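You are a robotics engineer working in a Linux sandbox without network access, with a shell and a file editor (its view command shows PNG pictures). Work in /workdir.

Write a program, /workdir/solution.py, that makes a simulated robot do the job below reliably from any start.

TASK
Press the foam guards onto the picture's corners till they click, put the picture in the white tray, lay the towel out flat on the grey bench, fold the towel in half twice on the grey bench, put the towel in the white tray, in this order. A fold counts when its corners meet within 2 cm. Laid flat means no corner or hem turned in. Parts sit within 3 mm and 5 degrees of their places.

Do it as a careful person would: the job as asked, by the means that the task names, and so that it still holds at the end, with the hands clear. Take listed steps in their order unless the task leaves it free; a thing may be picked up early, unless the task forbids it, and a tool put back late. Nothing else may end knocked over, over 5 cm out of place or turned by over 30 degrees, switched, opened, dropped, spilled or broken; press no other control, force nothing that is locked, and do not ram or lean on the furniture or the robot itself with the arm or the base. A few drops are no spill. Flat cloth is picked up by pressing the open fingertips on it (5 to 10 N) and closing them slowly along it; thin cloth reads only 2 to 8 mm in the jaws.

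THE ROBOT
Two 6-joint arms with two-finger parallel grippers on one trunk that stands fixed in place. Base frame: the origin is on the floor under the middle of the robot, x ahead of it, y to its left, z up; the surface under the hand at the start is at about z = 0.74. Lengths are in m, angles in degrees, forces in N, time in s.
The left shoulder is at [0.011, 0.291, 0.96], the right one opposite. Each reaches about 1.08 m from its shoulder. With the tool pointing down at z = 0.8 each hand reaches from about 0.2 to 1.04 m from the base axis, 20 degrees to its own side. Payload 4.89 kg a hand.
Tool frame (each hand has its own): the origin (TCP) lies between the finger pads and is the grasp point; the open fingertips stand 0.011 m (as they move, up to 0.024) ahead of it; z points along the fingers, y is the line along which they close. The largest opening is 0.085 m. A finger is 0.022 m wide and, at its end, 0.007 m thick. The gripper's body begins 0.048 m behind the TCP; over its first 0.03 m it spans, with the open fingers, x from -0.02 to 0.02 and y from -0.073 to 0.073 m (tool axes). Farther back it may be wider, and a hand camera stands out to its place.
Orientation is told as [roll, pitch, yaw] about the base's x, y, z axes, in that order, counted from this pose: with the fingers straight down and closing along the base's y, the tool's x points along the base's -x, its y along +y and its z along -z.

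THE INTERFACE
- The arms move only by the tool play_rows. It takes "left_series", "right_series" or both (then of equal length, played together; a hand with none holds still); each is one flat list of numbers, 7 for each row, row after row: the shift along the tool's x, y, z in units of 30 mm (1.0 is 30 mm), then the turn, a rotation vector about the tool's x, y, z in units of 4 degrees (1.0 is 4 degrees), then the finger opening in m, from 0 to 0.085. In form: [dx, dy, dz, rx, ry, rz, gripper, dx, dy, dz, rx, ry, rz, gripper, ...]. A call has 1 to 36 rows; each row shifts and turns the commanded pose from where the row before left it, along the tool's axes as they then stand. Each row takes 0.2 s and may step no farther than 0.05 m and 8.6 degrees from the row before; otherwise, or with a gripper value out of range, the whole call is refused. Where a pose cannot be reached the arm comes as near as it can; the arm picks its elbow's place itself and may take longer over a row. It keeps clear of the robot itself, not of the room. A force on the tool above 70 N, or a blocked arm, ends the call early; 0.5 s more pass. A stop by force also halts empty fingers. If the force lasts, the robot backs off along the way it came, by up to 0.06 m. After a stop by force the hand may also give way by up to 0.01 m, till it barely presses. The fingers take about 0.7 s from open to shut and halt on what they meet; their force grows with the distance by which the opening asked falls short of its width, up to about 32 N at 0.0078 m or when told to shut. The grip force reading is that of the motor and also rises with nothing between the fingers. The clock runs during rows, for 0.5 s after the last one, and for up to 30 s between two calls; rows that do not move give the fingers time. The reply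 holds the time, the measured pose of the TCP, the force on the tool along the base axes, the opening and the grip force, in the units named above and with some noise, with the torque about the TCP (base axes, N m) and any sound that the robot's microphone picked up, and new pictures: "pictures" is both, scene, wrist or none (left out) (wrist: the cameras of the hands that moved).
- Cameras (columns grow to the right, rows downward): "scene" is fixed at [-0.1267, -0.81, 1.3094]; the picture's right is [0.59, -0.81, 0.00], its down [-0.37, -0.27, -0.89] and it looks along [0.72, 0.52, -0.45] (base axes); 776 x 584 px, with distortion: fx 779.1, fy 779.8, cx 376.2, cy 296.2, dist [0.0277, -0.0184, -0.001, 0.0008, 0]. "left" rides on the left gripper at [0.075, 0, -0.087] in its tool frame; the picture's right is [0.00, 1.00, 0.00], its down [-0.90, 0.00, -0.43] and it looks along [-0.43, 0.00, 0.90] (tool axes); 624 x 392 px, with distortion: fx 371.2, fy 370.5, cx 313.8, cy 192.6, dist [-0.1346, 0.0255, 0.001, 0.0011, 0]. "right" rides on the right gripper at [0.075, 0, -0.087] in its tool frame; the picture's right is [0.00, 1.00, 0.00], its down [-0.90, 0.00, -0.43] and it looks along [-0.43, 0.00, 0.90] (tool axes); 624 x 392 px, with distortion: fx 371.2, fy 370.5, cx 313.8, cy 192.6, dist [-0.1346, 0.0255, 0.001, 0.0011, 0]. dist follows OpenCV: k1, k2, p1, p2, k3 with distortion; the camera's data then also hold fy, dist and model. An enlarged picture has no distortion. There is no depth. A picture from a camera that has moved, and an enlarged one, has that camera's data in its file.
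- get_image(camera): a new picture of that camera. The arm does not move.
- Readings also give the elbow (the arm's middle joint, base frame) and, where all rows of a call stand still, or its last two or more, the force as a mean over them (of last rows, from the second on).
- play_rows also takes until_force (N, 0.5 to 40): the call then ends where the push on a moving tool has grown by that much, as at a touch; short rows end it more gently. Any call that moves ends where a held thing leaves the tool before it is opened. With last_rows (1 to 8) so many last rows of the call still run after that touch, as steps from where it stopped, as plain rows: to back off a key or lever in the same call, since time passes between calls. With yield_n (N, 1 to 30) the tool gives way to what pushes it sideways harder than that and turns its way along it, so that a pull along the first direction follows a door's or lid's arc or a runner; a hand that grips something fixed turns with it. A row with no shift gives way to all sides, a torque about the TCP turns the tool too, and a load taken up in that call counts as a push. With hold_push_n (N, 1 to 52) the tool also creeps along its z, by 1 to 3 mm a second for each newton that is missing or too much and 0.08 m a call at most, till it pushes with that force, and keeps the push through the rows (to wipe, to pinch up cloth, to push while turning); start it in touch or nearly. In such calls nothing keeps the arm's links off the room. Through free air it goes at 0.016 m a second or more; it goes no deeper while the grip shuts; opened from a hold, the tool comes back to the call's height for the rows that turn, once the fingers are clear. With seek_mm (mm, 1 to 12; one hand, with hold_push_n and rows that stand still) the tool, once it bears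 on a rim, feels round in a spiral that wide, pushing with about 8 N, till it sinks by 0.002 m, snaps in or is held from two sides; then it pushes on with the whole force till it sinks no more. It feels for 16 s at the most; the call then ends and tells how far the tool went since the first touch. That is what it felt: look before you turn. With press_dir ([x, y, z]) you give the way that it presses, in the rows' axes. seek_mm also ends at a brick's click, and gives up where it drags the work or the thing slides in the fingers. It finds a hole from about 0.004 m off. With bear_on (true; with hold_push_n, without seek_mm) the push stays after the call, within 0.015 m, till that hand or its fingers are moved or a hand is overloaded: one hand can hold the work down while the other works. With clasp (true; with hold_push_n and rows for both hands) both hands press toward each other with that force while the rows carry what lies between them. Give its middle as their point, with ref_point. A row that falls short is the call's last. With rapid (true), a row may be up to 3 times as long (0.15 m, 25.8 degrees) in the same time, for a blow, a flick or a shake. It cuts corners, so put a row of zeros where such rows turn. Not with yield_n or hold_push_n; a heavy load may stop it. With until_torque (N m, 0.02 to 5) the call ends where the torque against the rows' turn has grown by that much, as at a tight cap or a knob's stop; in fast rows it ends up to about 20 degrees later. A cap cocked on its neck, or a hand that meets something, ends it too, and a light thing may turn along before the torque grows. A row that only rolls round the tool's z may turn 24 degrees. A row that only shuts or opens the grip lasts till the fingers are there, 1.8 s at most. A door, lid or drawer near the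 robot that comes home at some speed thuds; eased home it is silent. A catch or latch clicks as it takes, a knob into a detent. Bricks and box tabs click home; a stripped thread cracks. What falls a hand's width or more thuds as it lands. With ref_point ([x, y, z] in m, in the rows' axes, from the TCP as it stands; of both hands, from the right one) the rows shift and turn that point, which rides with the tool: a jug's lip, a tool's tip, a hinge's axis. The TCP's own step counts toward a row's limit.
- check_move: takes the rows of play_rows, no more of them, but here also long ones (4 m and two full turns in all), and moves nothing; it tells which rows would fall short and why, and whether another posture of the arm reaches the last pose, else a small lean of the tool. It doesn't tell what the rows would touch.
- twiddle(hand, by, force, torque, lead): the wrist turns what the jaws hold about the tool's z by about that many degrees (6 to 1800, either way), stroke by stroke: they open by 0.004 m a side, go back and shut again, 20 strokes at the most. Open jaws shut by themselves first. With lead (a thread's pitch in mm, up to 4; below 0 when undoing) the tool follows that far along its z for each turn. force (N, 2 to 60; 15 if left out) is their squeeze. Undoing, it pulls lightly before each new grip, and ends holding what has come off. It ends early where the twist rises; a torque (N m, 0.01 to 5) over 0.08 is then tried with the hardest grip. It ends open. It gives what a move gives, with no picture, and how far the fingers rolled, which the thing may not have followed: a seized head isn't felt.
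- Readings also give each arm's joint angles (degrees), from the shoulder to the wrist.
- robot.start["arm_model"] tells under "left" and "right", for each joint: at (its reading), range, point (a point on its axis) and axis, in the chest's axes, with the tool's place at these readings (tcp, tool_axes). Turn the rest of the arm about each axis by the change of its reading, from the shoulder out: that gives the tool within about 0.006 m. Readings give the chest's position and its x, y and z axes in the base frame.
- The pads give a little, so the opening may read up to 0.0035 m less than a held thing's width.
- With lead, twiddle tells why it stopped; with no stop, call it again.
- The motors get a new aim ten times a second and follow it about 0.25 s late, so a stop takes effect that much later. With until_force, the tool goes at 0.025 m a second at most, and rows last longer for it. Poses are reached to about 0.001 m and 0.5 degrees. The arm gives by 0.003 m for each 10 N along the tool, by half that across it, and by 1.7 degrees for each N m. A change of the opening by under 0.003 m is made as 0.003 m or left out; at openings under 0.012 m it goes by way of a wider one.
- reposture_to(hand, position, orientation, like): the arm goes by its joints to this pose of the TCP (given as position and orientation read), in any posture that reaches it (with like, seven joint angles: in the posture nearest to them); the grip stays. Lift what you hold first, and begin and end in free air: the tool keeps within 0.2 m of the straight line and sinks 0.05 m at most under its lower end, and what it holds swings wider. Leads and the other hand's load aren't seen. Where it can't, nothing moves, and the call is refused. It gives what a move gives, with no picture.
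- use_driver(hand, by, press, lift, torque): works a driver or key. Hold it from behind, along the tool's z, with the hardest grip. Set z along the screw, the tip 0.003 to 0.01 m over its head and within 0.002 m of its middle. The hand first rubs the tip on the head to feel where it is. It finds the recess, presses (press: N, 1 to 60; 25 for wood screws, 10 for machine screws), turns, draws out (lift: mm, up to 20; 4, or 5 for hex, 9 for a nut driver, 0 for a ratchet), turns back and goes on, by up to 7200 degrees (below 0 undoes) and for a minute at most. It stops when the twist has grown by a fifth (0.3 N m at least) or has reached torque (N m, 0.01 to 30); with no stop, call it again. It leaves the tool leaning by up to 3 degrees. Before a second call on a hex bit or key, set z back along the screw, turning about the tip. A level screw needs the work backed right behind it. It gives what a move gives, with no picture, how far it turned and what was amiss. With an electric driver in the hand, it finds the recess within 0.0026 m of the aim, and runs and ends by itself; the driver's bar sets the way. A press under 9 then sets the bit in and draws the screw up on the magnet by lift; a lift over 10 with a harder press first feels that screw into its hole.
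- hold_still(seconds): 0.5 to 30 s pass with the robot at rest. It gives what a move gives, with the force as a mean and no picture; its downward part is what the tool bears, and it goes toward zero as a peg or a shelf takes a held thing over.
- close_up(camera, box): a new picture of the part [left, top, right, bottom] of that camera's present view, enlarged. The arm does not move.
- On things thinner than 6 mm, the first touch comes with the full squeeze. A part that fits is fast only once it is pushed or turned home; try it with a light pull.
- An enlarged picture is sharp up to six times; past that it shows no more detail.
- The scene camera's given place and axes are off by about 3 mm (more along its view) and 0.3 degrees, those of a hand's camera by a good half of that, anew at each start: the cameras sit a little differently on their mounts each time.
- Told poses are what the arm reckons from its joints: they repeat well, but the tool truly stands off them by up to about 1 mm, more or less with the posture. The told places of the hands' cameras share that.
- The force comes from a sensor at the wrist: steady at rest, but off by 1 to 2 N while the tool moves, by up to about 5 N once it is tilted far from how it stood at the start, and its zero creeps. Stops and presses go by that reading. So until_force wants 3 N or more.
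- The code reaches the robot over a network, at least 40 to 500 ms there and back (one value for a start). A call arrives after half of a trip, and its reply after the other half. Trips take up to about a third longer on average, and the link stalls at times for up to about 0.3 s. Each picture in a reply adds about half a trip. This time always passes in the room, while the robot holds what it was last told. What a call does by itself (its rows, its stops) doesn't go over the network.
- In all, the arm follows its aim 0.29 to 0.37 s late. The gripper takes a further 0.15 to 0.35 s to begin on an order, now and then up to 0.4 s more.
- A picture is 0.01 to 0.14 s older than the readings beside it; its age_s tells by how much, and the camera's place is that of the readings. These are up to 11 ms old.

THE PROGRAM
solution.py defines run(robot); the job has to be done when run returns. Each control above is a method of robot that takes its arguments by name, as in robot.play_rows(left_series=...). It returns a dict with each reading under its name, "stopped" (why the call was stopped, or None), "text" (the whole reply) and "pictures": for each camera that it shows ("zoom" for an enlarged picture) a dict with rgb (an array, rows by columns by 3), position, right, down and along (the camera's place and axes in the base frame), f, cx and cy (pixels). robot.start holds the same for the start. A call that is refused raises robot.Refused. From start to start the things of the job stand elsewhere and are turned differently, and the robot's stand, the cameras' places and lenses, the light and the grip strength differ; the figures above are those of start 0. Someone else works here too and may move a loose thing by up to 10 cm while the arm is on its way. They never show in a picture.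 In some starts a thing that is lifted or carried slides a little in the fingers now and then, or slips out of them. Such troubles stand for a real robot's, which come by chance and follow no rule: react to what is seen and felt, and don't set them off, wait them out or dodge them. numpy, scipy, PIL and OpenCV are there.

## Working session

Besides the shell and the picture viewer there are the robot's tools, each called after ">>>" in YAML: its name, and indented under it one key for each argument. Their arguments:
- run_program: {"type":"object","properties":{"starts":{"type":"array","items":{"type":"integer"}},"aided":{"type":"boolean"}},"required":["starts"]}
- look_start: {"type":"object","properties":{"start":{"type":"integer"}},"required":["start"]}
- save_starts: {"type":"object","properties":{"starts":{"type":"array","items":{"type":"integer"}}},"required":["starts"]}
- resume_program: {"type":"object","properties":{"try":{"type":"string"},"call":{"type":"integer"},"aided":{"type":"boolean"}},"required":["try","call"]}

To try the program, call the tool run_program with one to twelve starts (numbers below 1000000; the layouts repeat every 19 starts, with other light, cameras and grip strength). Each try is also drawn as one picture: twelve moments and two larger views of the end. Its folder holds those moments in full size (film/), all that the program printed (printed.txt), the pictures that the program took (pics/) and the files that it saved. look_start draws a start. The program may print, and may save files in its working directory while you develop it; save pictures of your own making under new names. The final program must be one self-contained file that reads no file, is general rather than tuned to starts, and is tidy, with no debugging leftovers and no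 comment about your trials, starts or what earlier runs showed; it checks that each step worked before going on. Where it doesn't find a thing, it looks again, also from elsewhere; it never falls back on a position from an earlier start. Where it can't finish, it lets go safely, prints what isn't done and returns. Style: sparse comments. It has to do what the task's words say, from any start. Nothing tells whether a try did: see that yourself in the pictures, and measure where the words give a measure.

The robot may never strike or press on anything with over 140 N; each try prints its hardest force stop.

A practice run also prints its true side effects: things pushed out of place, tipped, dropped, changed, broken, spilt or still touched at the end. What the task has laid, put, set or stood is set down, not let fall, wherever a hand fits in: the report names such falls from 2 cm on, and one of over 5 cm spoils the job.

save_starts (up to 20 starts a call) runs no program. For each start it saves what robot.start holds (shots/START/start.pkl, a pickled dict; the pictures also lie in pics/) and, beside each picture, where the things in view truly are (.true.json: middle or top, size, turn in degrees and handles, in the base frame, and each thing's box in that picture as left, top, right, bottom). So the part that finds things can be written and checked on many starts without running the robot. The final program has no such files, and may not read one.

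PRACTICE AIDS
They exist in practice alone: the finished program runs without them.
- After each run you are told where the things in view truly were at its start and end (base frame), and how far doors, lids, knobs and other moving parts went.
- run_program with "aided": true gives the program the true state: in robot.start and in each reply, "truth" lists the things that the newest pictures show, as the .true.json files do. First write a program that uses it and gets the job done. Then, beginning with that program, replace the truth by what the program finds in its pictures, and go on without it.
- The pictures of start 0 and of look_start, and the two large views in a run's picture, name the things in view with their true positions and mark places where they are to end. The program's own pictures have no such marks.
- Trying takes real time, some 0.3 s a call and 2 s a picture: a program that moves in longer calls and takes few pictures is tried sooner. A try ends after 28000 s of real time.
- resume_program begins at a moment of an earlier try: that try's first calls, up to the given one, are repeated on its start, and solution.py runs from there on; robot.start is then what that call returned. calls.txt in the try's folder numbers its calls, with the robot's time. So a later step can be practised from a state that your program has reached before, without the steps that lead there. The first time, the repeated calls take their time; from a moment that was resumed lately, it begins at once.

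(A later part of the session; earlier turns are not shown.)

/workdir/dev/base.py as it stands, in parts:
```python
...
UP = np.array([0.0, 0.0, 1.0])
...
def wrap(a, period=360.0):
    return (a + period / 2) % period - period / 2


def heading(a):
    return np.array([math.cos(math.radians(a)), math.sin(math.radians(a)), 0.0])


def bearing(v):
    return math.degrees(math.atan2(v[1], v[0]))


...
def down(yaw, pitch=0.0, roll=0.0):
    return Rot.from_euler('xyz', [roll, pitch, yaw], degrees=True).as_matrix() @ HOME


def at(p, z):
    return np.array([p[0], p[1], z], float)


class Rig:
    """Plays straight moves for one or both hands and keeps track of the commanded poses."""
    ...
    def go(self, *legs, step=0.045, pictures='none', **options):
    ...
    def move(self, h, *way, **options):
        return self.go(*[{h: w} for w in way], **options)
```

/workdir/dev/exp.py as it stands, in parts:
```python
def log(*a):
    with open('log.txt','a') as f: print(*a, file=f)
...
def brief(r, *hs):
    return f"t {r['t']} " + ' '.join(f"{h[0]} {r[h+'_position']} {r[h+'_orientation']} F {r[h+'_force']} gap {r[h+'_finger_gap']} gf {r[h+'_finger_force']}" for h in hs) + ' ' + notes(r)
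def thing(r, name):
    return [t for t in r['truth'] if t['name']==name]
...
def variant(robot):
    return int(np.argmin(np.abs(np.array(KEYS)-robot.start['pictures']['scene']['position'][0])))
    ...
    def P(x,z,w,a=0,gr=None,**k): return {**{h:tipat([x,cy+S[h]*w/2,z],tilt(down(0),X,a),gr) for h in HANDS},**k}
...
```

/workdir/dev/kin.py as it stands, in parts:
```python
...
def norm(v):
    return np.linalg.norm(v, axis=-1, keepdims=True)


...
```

View /workdir/pics/m.png

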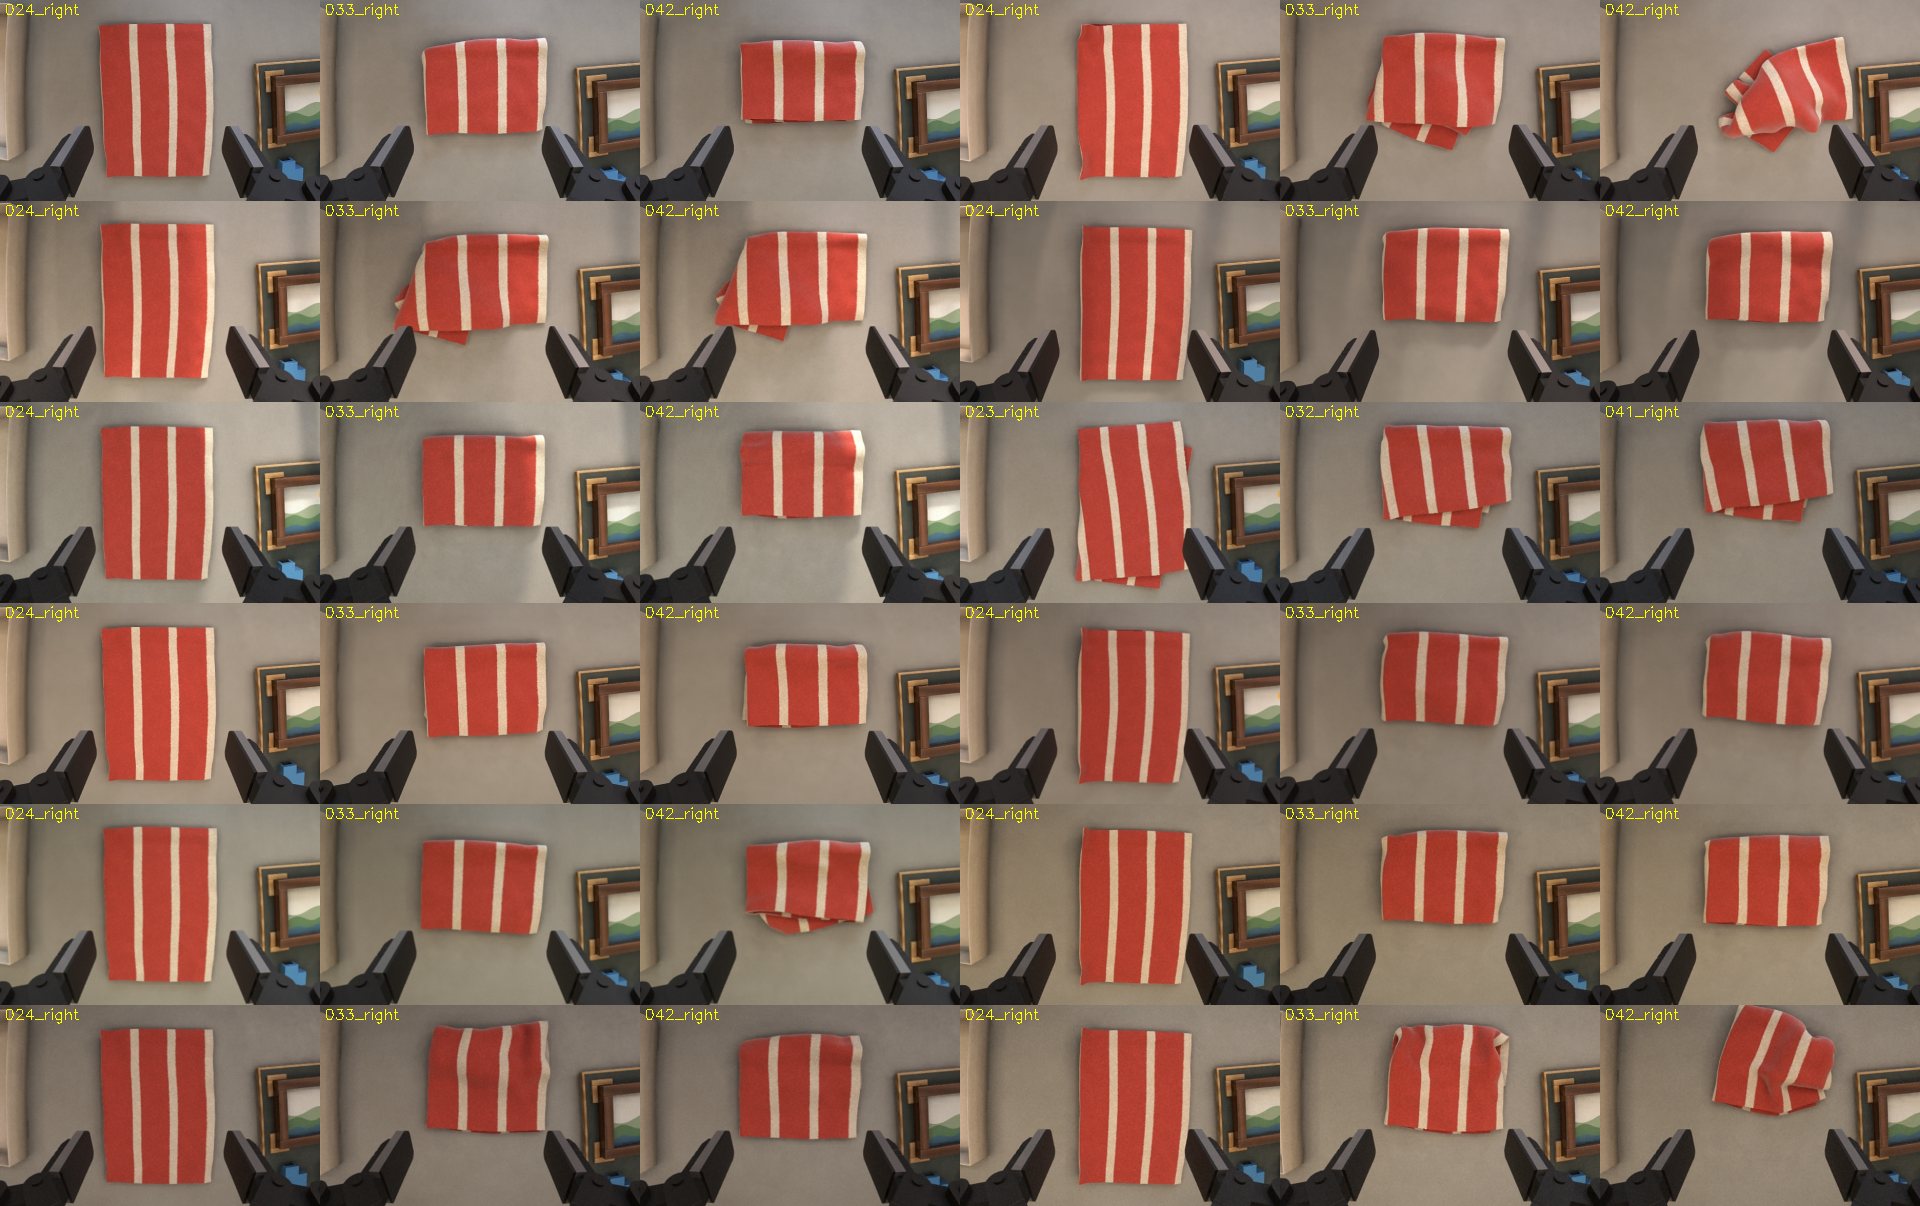

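```bash
cd /workdir; ls; ls dev; cat dev/base.py dev/cam.py dev/kin.py
```

```text
dev
pics
runs
shots
solution.py
start0
base.py
cam.py
e1.py
e2.py
e3.py
e4.py
e5.py
e6.py
e7.py
exp.py
kin.py
mont.py
util.py
import math
import numpy as np
import cv2
from scipy.spatial.transform import Rotation as Rot

HOME = np.diag([-1.0, 1.0, -1.0])
UP = np.array([0.0, 0.0, 1.0])
OPEN = 0.085
HANDS = ('left', 'right')


def unit(v):
    v = np.asarray(v, float)
    return v / (np.linalg.norm(v) + 1e-12)


def wrap(a, period=360.0):
    return (a + period / 2) % period - period / 2


def heading(a):
    return np.array([math.cos(math.radians(a)), math.sin(math.radians(a)), 0.0])


def bearing(v):
    return math.degrees(math.atan2(v[1], v[0]))


def turn(axis, a):
    return Rot.from_rotvec(unit(axis) * math.radians(a)).as_matrix()


def down(yaw, pitch=0.0, roll=0.0):
    return Rot.from_euler('xyz', [roll, pitch, yaw], degrees=True).as_matrix() @ HOME


def at(p, z):
    return np.array([p[0], p[1], z], float)


class Rig:
    """Plays straight moves for one or both hands and keeps track of the commanded poses."""

    def __init__(self, robot):
        self.robot = robot
        self.last = robot.start
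        self.pos, self.rot = {}, {}
        self.grip = {h: OPEN for h in HANDS}
        self.sync(HANDS)

    def measured(self, h):
        o = self.last[h + '_orientation']
        return np.array(self.last[h + '_position'], float), down(o[2], o[1], o[0])

    def sync(self, hands):
        for h in hands:
            self.pos[h], self.rot[h] = self.measured(h)

    def rows(self, legs, step=0.045, angle=8.0):
        """A leg maps hands to (position, rotation, opening), None for no change, and 'rows' to a least count."""
        hands = [h for h in HANDS if any(h in leg for leg in legs)]
        now = {h: (self.pos[h], self.rot[h], self.grip[h]) for h in hands}
        out, states = {h: [] for h in hands}, {h: [] for h in hands}
        for leg in legs:
            goal, spin, n = {}, {}, leg.get('rows', 1)
            for h in hands:
                want = (*leg.get(h, ()), None, None, None)
                goal[h] = tuple(a if b is None else b for a, b in zip(now[h], want))
                spin[h] = Rot.from_matrix(now[h][1].T @ goal[h][1]).as_rotvec(degrees=True)
                n = max(n, math.ceil(np.linalg.norm(goal[h][0] - now[h][0]) / leg.get('step', step)),
                        math.ceil(np.linalg.norm(spin[h]) / angle))
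            for h in hands:
                p, R, _ = now[h]
                d, dR = (goal[h][0] - p) / n, Rot.from_rotvec(spin[h] / n, degrees=True).as_matrix()
                for _ in range(n):
                    out[h].append([*(R.T @ d / 0.03), *(spin[h] / n / 4), goal[h][2]])
                    p, R = p + d, R @ dR
                    states[h].append((p, R))
                now[h] = (p, R, goal[h][2])
        return out, states

    def go(self, *legs, step=0.045, pictures='none', **options):
        rows, states = self.rows(legs, step)
        total = len(next(iter(rows.values())))
        for i in range(0, total, 36):
            end = min(i + 36, total)
            series = {h + '_series': [float(x) for row in rows[h][i:end] for x in row] for h in rows}
            r = self.last = self.robot.play_rows(pictures=pictures if end == total else 'none', **series, **options)
            for h in rows:
                self.pos[h], self.rot[h] = states[h][end - 1]
                self.grip[h] = rows[h][end - 1][6]
            if r['stopped'] or 'hold_push_n' in options or 'out of reach' in r['text']:
                self.sync(rows)
            if r['stopped']:
                break
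        return r

    def move(self, h, *way, **options):
        return self.go(*[{h: w} for w in way], **options)
class View:
    """A picture with its camera."""

    def __init__(self, pic):
        self.rgb = np.ascontiguousarray(pic['rgb'][..., :3]).astype(np.uint8)
        self.c = np.array(pic['position'], float)
        axes = np.array([pic['right'], pic['down'], pic['along']], float)
        u, _, vt = np.linalg.svd(axes)
        self.A = u @ vt
        self.K = np.array([[pic['f'], 0, pic['cx']], [0, pic.get('fy', pic['f']), pic['cy']], [0, 0, 1.0]])
        self.dist = np.array(pic['dist'] if pic.get('dist') is not None else [0.0] * 5, float)
        self.h, self.w = self.rgb.shape[:2]

    def project(self, P):
        q = (np.asarray(P, float) - self.c) @ self.A.T
        z = np.maximum(q[..., 2], 1e-6)
        x, y = q[..., 0] / z, q[..., 1] / z
        r2 = x * x + y * y
        k1, k2, p1, p2, k3 = self.dist
        off = (q[..., 2] < 0.01) | (r2 > 1.6)
        r2 = np.minimum(r2, 1.6)
        k = 1 + r2 * (k1 + r2 * (k2 + r2 * k3))
        u = (x * k + 2 * p1 * x * y + p2 * (r2 + 2 * x * x)) * self.K[0, 0] + self.K[0, 2]
        v = (y * k + p1 * (r2 + 2 * y * y) + 2 * p2 * x * y) * self.K[1, 1] + self.K[1, 2]
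        return np.stack([np.where(off, -1e4, u), np.where(off, -1e4, v)], -1)

    def rays(self, uv):
        n = cv2.undistortPointsIter(np.asarray(uv, float).reshape(-1, 1, 2), self.K, self.dist, None, None,
                                    (cv2.TERM_CRITERIA_COUNT, 20, 0)).reshape(-1, 2)
        return np.c_[n, np.ones(len(n))] @ self.A

    def on_plane(self, uv, z):
        d = self.rays(uv)
        return self.c + d * ((z - self.c[2]) / np.minimum(d[:, 2], -1e-3))[:, None]

    def sample(self, P, img=None, nearest=False):
        uv = self.project(P).astype(np.float32)
        return cv2.remap(self.rgb if img is None else img, uv[..., 0], uv[..., 1],
                         cv2.INTER_NEAREST if nearest else cv2.INTER_LINEAR)
SIDE = {'left': 1.0, 'right': -1.0}


def norm(v):
    return np.linalg.norm(v, axis=-1, keepdims=True)


def dot(a, b):
    return np.sum(a * b, -1, keepdims=True)


def arm_shape(h, p, R):
    """For tool poses (N x 3, N x 3 x 3): the spare reach, the last joint's angle and capsules round the links."""
    s = -SIDE[h]
    shoulder = np.array([0.06, 0.42 * SIDE[h], 0.96])
    x, y, z = R[..., 0], R[..., 1], R[..., 2]
    wrist = p - 0.242 * z
    d = wrist - shoulder
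    rho = np.maximum(np.hypot(d[:, 0], d[:, 1]), 0.135)
    a = np.arctan2(d[:, 1], d[:, 0]) - s * np.arcsin(0.134 / rho)
    f = np.stack([np.cos(a), np.sin(a), 0 * a], -1)
    n = np.cross(UP, f)
    u = np.cross(z, n)
    u /= norm(u) + 1e-9
    knuckle = wrist - 0.1 * u
    n = n * s
    span = knuckle - 0.134 * n - shoulder
    D = norm(span)
    slope = np.arctan2(span[:, 2:], dot(span, f)) + np.arccos(np.clip((0.425 ** 2 + D ** 2 - 0.392 ** 2) / (0.85 * D), -1, 1))
    elbow = shoulder + 0.425 * (np.cos(slope) * f + np.sin(slope) * UP)
    roll = np.degrees(np.arctan2(dot(np.cross(-x, u), z), dot(-x, u)))[:, 0]
    lens = p + 0.075 * x - 0.087 * z
    links = [(shoulder + 0.138 * n, elbow + 0.138 * n, 0.055), (shoulder - 0.1 * UP + 0 * n, shoulder + 0.138 * n, 0.06),
             (elbow + 0.02 * n, elbow + 0.147 * n, 0.055), (elbow + 0.007 * n, knuckle - 0.127 * n, 0.04),
             (knuckle - 0.147 * n, knuckle, 0.04), (knuckle - 0.01 * u, wrist + 0.01 * u, 0.04),
             (wrist - 0.02 * z, p - 0.09 * z, 0.043), (lens, lens - 0.02 * x - 0.03 * z, 0.025),
             (p - 0.055 * z - 0.04 * y, p - 0.055 * z + 0.04 * y, 0.025), (p - 0.055 * z, p + 0.01 * z, 0.02)]
    return 0.817 - D[:, 0], roll, links


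def capsule_gap(a, b):
    (p, p1, r), (q, q1, s) = a, b
    u, v, w = p1 - p, q1 - q, p - q
    uu, uv, vv, uw, vw = dot(u, u), dot(u, v), dot(v, v), dot(u, w), dot(v, w)
    i = np.clip((uv * vw - vv * uw) / (uu * vv - uv * uv + 1e-12), 0, 1)
    j = np.clip((uv * i + vw) / vv, 0, 1)
    i = np.clip((uv * j - uw) / uu, 0, 1)
    return norm(w + i * u - j * v)[:, 0] - r - s
```

```bash
cd /workdir; cat dev/exp.py dev/e7.py dev/util.py dev/mont.py
```

```text
def log(*a):
    with open('log.txt','a') as f: print(*a, file=f)
def notes(r):
    return ' | '.join(l for l in r['text'].split('\n') if not l.startswith(('left_','right_','chest','t:','left joints','right joints')))[:260]
def brief(r, *hs):
    return f"t {r['t']} " + ' '.join(f"{h[0]} {r[h+'_position']} {r[h+'_orientation']} F {r[h+'_force']} gap {r[h+'_finger_gap']} gf {r[h+'_finger_force']}" for h in hs) + ' ' + notes(r)
def thing(r, name):
    return [t for t in r['truth'] if t['name']==name]
KEYS=[0.7138,0.4931,0.6388,0.261,-0.0556,0.2544,0.2633,0.2784,-0.1009,0.8288,-0.0365,1.0026]
def variant(robot):
    return int(np.argmin(np.abs(np.array(KEYS)-robot.start['pictures']['scene']['position'][0])))
def tw(r):
    t = thing(r,'towel')
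    return (t[0]['own_corners'], t[0]['lies_open'], t[0]['top_z']) if t else None
TIP=0.0235
def tipat(p,R,g=None): return (np.asarray(p,float)-TIP*R[:,2], R, g)
def tilt(R,d,a):
    # lean so that the fingers point toward d
    return turn(np.cross(d,UP),a)@R
def pinch(g, spots, w=0.04, push=7, pics='none'):
    g.go({h:tipat(at(p,0.82),R,w) for h,(p,R) in spots.items()}, {h:tipat(at(p,0.757),R,w) for h,(p,R) in spots.items()})
    for h,(p,R) in spots.items():
        r = g.move(h,(g.pos[h]-0.03*UP,), until_force=4); log(' touch',brief(r,h)[:110])
    ws=list(np.arange(w-0.006,0.011,-0.006))+[0.0]
    r = g.go(*[{h:(None,None,x) for h in spots} for x in ws], hold_push_n=push, pictures=pics); log(' pinch',brief(r,*spots))
    return r
def flat_lab(g, robot, v):
    C = np.array(thing(robot.start,'towel')[0]['own_corners'])
    m = np.array(thing(robot.start,'towel')[0]['centre'])
    e = unit(at(C[2]-C[3],0)); n = np.cross(e, UP)
    if n@(m-C[2])<0: n=-n
    R = down(wrap(bearing(e)-90,180))
    pinch(g,{'left':(C[2]-e*0.022+n*0.010,R),'right':(C[3]+e*0.022+n*0.010,R)})
    cy=-0.27; S={'left':1,'right':-1}; X=np.array([1.,0,0])
    def P(x,z,w,a=0,gr=None,**k): return {**{h:tipat([x,cy+S[h]*w/2,z],tilt(down(0),X,a),gr) for h in HANDS},**k}
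    g.go({h:(at(g.pos[h],0.95),) for h in HANDS}, P(0.55,1.17,0.18))
    r=g.go(P(0.55,1.17,0.27), until_force=3); log('taut',brief(r,*HANDS))
    w=g.pos['left'][1]-g.pos['right'][1]-0.003
    r=g.go(P(0.80,1.17,w,45,step=0.03),dict(P(0.80,1.17,w,45),rows=4),P(0.42,0.79,w,0,step=0.025),P(0.375,0.752,w,0,step=0.02),P(0.375,0.752,w,0,0.04,rows=3),P(0.365,0.85,w,0,0.04),pictures='scene')
    log('laid',brief(r,*HANDS),tw(r))
    return r
def top(g,c,z=1.1):
    r=g.go({'left':(np.array([0.5,0.15,1.05]),down(0),0.085),'right':(np.array([c[0],c[1],z]),down(0,20),0.085)},pictures='both'); return r
V=[ # w,push,b,kind
 (40,7,15,0),(40,12,15,0),(40,20,15,0),(60,7,15,0),(60,12,15,0),(80,10,15,0),(40,7,25,0),(60,12,25,0),(40,4,15,0),(60,7,8,0),(50,7,17,1),(70,12,25,1)]
def lay(g, start, d, L, sep, R, endtilt=0, zend=0.752, tag=''):
    # hang with the middle over start, then lay along d
    e=unit(at(R['e'],0))
    def P(s,z,a=0,gr=None,**k): return {**{h:tipat(at(start+d*s+SIDE[h]*e*sep/2,z),tilt(R[h],d,-a),gr) for h in HANDS},**k}
    top=0.74+L+0.02
    g.go({h:(at(g.pos[h],top+TIP),) for h in HANDS}|{'step':0.03},P(-0.02,top,step=0.03),P(-0.02,top,rows=3))
    r=g.go(P(L-0.03,0.78,endtilt*0.7,step=0.02),P(L+0.02,zend,endtilt,step=0.015),pictures='scene'); log(' held'+tag,brief(r,*HANDS),tw(r))
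    g.go({h:(None,None,0.04) for h in HANDS}|{'rows':3},{h:(g.pos[h]+0.03*UP+0.01*d,) for h in HANDS}|{'step':0.015},{h:(at(g.pos[h],0.9),R[h]) for h in HANDS})
def run(robot):
    g = Rig(robot); v=variant(robot); w,push,b,kind=V[v]; log('V',v,V[v])
    flat_lab(g,robot,v)
    r=top(g,[0.58,-0.27]); C=np.array(tw(r)[0]); log('FLAT',tw(r))
    ml,mr=(C[1]+C[2])/2,(C[0]+C[3])/2; e=unit(at(ml-mr,0)); R=down(bearing(e)-180)
    pinch(g,{'left':(ml-e*0.015,R),'right':(mr+e*0.015,R)})
    sep=np.linalg.norm((g.pos['left']-g.pos['right'])[:2])-0.002
    X=np.array([1.,0,0]); Y=np.array([0,1.,0])
    lay(g,np.array([0.57,-0.14,0]),-Y,0.21,sep,{'left':down(0),'right':down(0),'e':-X},endtilt=25*(v%2))
    r=top(g,[0.56,-0.27],1.0); C=np.array(tw(r)[0]); log('FOLD1',tw(r), 'ERR',((C[1]-C[2])*1000).round(),((C[0]-C[3])*1000).round())
    A=(C[1]+C[2])/2; B=(C[0]+C[3])/2; m=(A+B)/2; e=np.cross(UP,unit(at(B-A,0)))
    if e[1]<0: e=-e
    y=bearing(e)
    Rs={'left':down(y-180),'right':down(y)} if kind==0 else {h:down(y-90) for h in HANDS}
    pinch(g,{'left':(m-e*b/1000,Rs['left']),'right':(m-e*(0.2-b/1000),Rs['right'])},w/1000,push,'both')
    sep=np.linalg.norm((g.pos['left']-g.pos['right'])[:2])-0.002
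    lay(g,np.array([0.62,-0.26,0]),-X,0.15,sep,{**Rs,'e':e},endtilt=25*(v%2),zend=0.762)
    r=top(g,[0.55,-0.26],0.98); C=np.array(tw(r)[0]); log('FOLD2',tw(r),'ERR',((C-C.mean(0))*1000).round()[:,:2].tolist())
    c=C.mean(0); Rs={'left':down(-90),'right':down(90)}
    off=0.135-w/2000+(0.012 if v%2 else -0.006)
    pinch(g,{'left':(c-X*off-Y*0.018,Rs['left']),'right':(c-X*off-Y*0.182,Rs['right'])},w/1000,push,'both')
    sep=np.linalg.norm((g.pos['left']-g.pos['right'])[:2])-0.002
    lay(g,np.array([0.62,-0.26,0]),-X,0.14,sep,{**Rs,'e':Y},zend=0.762)
    r=top(g,[0.55,-0.26],0.98); C=np.array(tw(r)[0]); log('MOVED',tw(r),'ERR',((C-C.mean(0))*1000).round()[:,:2].tolist())
import json,os,pickle,sys,glob
exec(open('/workdir/dev/base.py').read()); exec(open('/workdir/dev/cam.py').read())
def loadpic(p):
    p=p[:-4] if p.endswith('.png') else p
    j=json.load(open(p+'.json')); j['rgb']=cv2.imread(p+'.png')[...,::-1].copy(); return j
def load(p): return View(loadpic(p))
def ortho(v,c,yaw,half,res,z):
    a=np.arange(-half[0],half[0]+1e-9,res); b=np.arange(-half[1],half[1]+1e-9,res)
    P=at(c,z)+a[None,:,None]*heading(yaw)-b[:,None,None]*heading(yaw+90)
    return v.sample(P)
def save(n,im): cv2.imwrite('/workdir/pics/'+n,np.ascontiguousarray(im[...,::-1]) if im.ndim==3 else im)
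import sys,cv2,numpy as np
# mont.py out cols width files...
out,cols,w=sys.argv[1],int(sys.argv[2]),int(sys.argv[3]); fs=sys.argv[4:]
ims=[]
for f in fs:
    im=cv2.imread(f); im=cv2.resize(im,(w,int(im.shape[0]*w/im.shape[1])),interpolation=cv2.INTER_AREA if w<im.shape[1] else cv2.INTER_CUBIC)
    cv2.putText(im,f.split('/')[-1][:-4],(4,14),0,0.5,(0,255,255),1); ims.append(im)
rows=[]
for i in range(0,len(ims),cols):
    r=ims[i:i+cols]; h=max(x.shape[0] for x in r)
    r=[np.pad(x,((0,h-x.shape[0]),(0,0),(0,0))) for x in r]
    r=np.hstack(r); rows.append(np.pad(r,((0,0),(0,cols*w-r.shape[1]),(0,0))))
cv2.imwrite(out,np.vstack(rows))
```

```bash
cd /workdir; cat shots/0/pics/000_scene.true.json; echo; cat shots/0/pics/000_left.json; python3 dev/mont.py pics/m.png 2 776 start0/pics/000_scene.png start0/pics/000_left.png start0/pics/000_right.png
```

```text
{"time_s": 0.0, "things": [{"name": "corner guard", "centre": [0.6, 0.221, 0.763], "size": [0.048, 0.048, 0.019], "yaw": -164.0, "tilt": 0, "foot_top_z": [0.754, 0.773], "box": [110, 249, 152, 272]}, {"name": "corner guard", "centre": [0.622, 0.148, 0.763], "size": [0.048, 0.048, 0.019], "yaw": -164.0, "tilt": 0, "foot_top_z": [0.754, 0.773], "box": [149, 255, 191, 279]}, {"name": "corner guard", "centre": [0.504, 0.193, 0.763], "size": [0.048, 0.048, 0.019], "yaw": -164.0, "tilt": 0, "foot_top_z": [0.754, 0.773], "box": [69, 273, 116, 298]}, {"name": "corner guard", "centre": [0.526, 0.12, 0.763], "size": [0.048, 0.048, 0.019], "yaw": -164.0, "tilt": 0, "foot_top_z": [0.754, 0.773], "box": [111, 280, 157, 305]}, {"name": "picture", "centre": [0.61, 0.011, 0.764], "size": [0.17, 0.13, 0.02], "yaw": -164.0, "tilt": 0, "foot_top_z": [0.754, 0.774], "box": [156, 259, 285, 327]}, {"name": "white tray", "top": [0.565,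 -0.541, 0.744], "size": [0.22, 0.28], "yaw": -94.0}, {"name": "towel", "centre": [0.634, -0.219, 0.759], "corners": [[0.532, -0.11, 0.743], [0.594, -0.321, 0.755], [0.69, -0.312, 0.767], [0.727, -0.087, 0.744]], "top_z": 0.802, "own_corners": [[0.586, -0.234, 0.743], [0.639, -0.338, 0.743], [0.727, -0.087, 0.744], [0.532, -0.11, 0.743]], "lies_open": 0.31, "box": [245, 291, 430, 377]}, {"name": "grey bench", "top": [0.77, -0.22, 0.74], "size": [1.58, 0.8], "yaw": -90.0}, {"name": "white tray", "centre": [0.565, -0.541, 0.767], "size": [0.23, 0.29, 0.055], "yaw": -94.0, "tilt": 0, "foot_top_z": [0.74, 0.795], "box": [380, 330, 691, 574]}, {"name": "picture board", "centre": [0.588, 0.086, 0.749], "size": [0.22, 0.34, 0.019], "yaw": -164.0, "tilt": 0, "foot_top_z": [0.74, 0.759], "box": [45, 253, 308, 348]}]}
{"position": [0.4794, 0.0883, 1.1571], "right": [-0.0015, 1.0, 0.0007], "down": [0.9036, 0.0011, 0.4285], "along": [0.4285, 0.0013, -0.9036], "f": 371.2, "cx": 313.8, "cy": 192.6, "fy": 370.5, "dist": [-0.1346, 0.0255, 0.001, 0.0011, 0], "model": "radial", "age_s": 0.025}
```

View /workdir/pics/m.png

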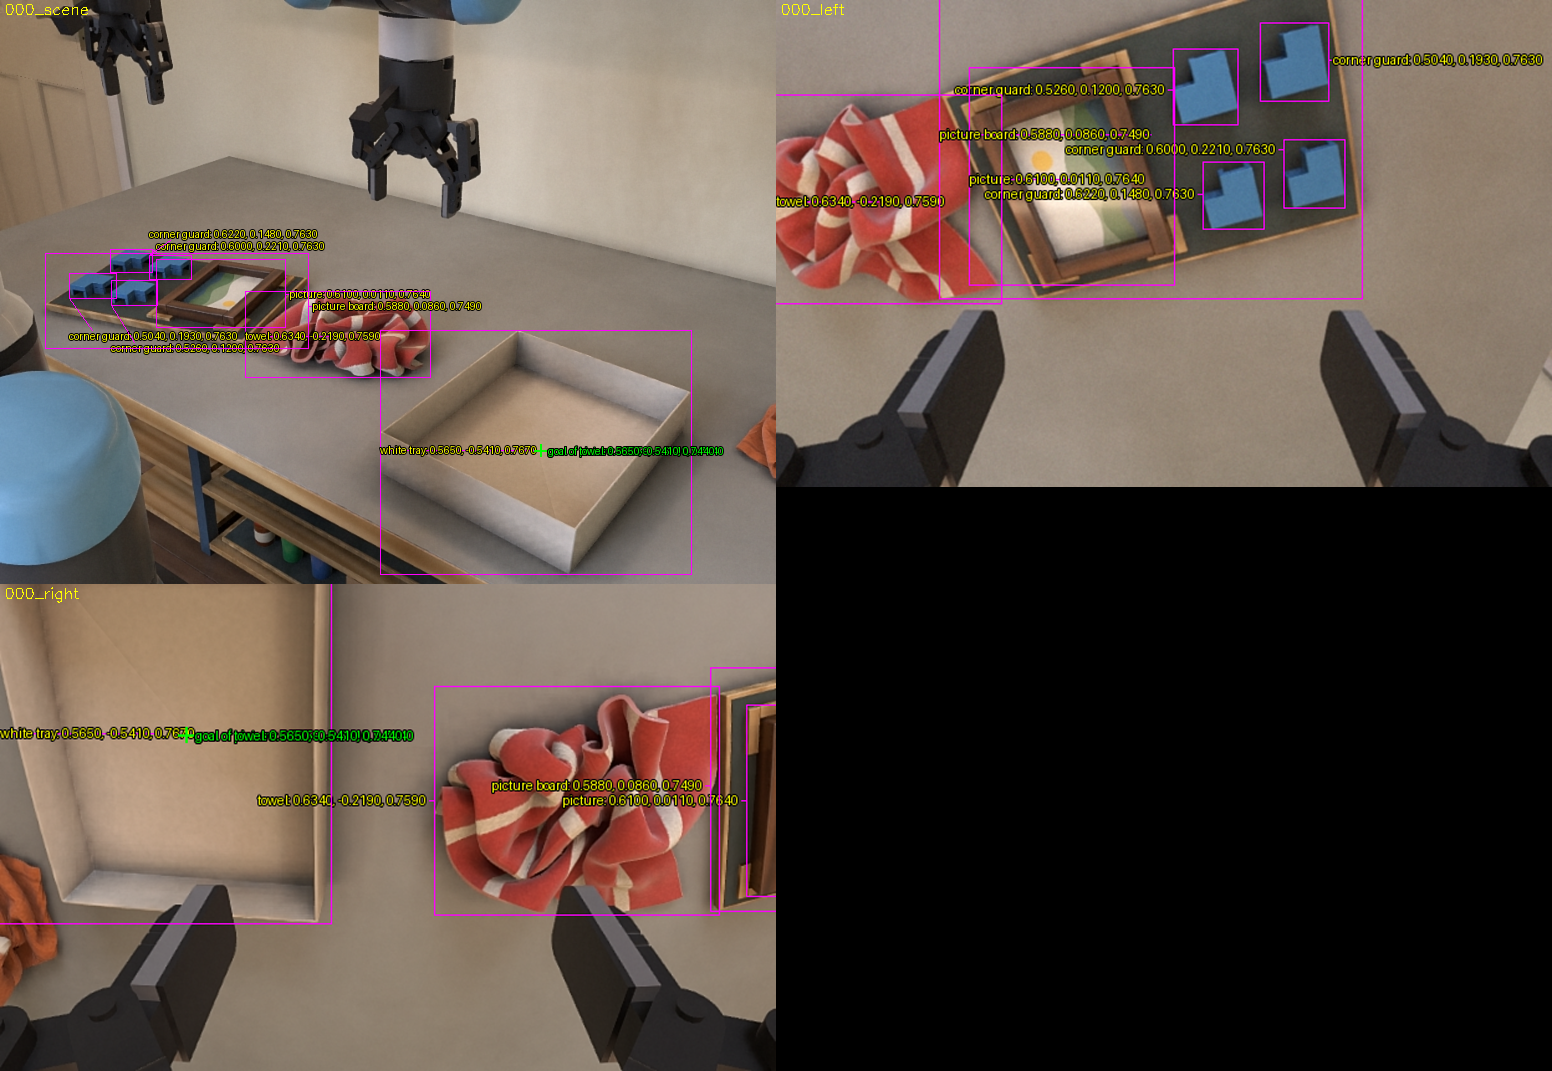

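```bash
cd /workdir; cat > dev/e8.py <<'EOF'
def tip(w): return 0.011+0.05715*(math.sqrt(1-((w/2-0.0049)/0.05715)**2)-0.753)
V=[ # kind, seek, offsets (mm along guard x,y) for the four guards
 (48,0,[(0,0),(1,0),(0,1),(-1,-1)]),(48,0,[(2,0),(0,2),(-2,0),(0,-2)]),(48,1,[(0,0),(1,0),(0,1),(-1,-1)]),(48,1,[(2,0),(0,2),(-2,0),(0,-2)]),
 (48,1,[(2,2),(-2,-2),(3,0),(0,-3)]),(48,0,[(0,0)]*4),
 (29,0,[(0,0),(1,0),(0,1),(-1,-1)]),(29,0,[(2,0),(0,2),(-2,0),(0,-2)]),(29,1,[(0,0),(1,0),(0,1),(-1,-1)]),(29,1,[(2,0),(0,2),(-2,0),(0,-2)]),
 (29,1,[(2,2),(-2,-2),(3,0),(0,-3)]),(29,0,[(0,0)]*4)]
def run(robot):
    g=Rig(robot); v=variant(robot); kind,seek,offs=V[v]; log('V',v,V[v]); h='left'
    G=thing(robot.start,'corner guard'); P=thing(robot.start,'picture')[0]; log(P,G)
    pc=np.array(P['centre']); py=P['yaw']
    g.go({'right':(np.array([0.45,-0.55,1.05]),)})
    for k in range(4):
        gc=np.array(G[k]['centre']); gy=G[k]['yaw']
        ty=py+90*k; a,b=heading(ty),heading(ty+90); ha,hb=(0.085,0.065) if k%2==0 else (0.065,0.085)
        tc=pc-a*(ha-0.0185)-b*(hb-0.0185)
        best=min(range(4),key=lambda j:max(abs(wrap(gy+90*j+30)),abs(wrap(ty+90*j+30))))
        y0,y1=wrap(gy+90*best+30)-30,wrap(ty+90*best+30)-30
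        if kind==48: o=(-0.005,0) if best%2==0 else (0,-0.005); zt=0.766
        else: o=(0.018,-0.0095) if best%2==0 else (-0.0095,0.018); zt=0.759
        w=kind/1000; z=zt+tip(w)
        p0=at(gc+heading(gy)*o[0]+heading(gy+90)*o[1],z)
        p1=at(tc+a*(o[0]+offs[k][0]/1000)+b*(o[1]+offs[k][1]/1000),z+0.02)
        ym=(y0+bearing(-g.rot[h][:,0]))/2
        r=g.move(h,(at(p0,0.88),down(ym),w+0.014),(at(p0,0.86),down(y0)),(None,),pictures='wrist')
        r=g.move(h,(p0+0.02*UP,),(p0,),(None,),(None,None,0.0)); log(k,'grip',brief(r,h))
        r=g.move(h,(at(p0,0.84),),(at((p0+p1)/2,0.85),down((y0+y1)/2)),(at(p1,0.84),down(y1)),(p1+0.015*UP,),(p1+0.004*UP,),(None,),pictures='wrist'); log(' over',brief(r,h),thing(r,'corner guard')[:4],'want',tc.round(4),ty)
        r=g.go({h:(p1-0.012*UP,)},step=0.003,until_force=5); log(' touch %.1f'%((r['left_position'][2]-p1[2])*1000),brief(r,h))
        if seek:
            r=g.go({h:(),'rows':3},hold_push_n=25,seek_mm=4,pictures='wrist')
        else:
            r=g.go({h:(),'rows':8},hold_push_n=25,pictures='wrist')
        log(' push',((np.array(r['left_position'])-p1)*1000).round(1),brief(r,h),r['text'].split('\n')[0][:600])
        r=g.move(h,(None,None,w+0.012),(at(g.pos[h],0.85),),(None,None,0.0),pictures='wrist')
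        def err(r):
            t=min(thing(r,'corner guard'),key=lambda t:np.linalg.norm(np.array(t['centre'])[:2]-tc[:2]))
            return ((np.array(t['centre'])-tc)*1000).round(1),wrap(t['yaw']-ty),t['tilt'],t['foot_top_z']
        log(' ERR1',err(r))
        q=at(tc-(a+b)*0.005,0.795+0.0245)
        g.move(h,(at(q,0.84),),(q,))
        r=g.go({h:(q-0.02*UP,)},step=0.004,until_force=5); log(' touch2',brief(r,h))
        r=g.go({h:(),'rows':6},hold_push_n=35); log(' press',brief(r,h))
        r=g.move(h,(at(g.pos[h],0.87),),(None,None,0.06),pictures='wrist'); log(' ERR2',err(r))
    r=g.move(h,(at(pc,0.93),down(0,25),0.085),(None,),pictures='both')
    log(thing(r,'picture'))
EOF
cat dev/base.py dev/cam.py dev/kin.py dev/exp.py dev/e8.py > solution.py
```

```text
(no output)
```

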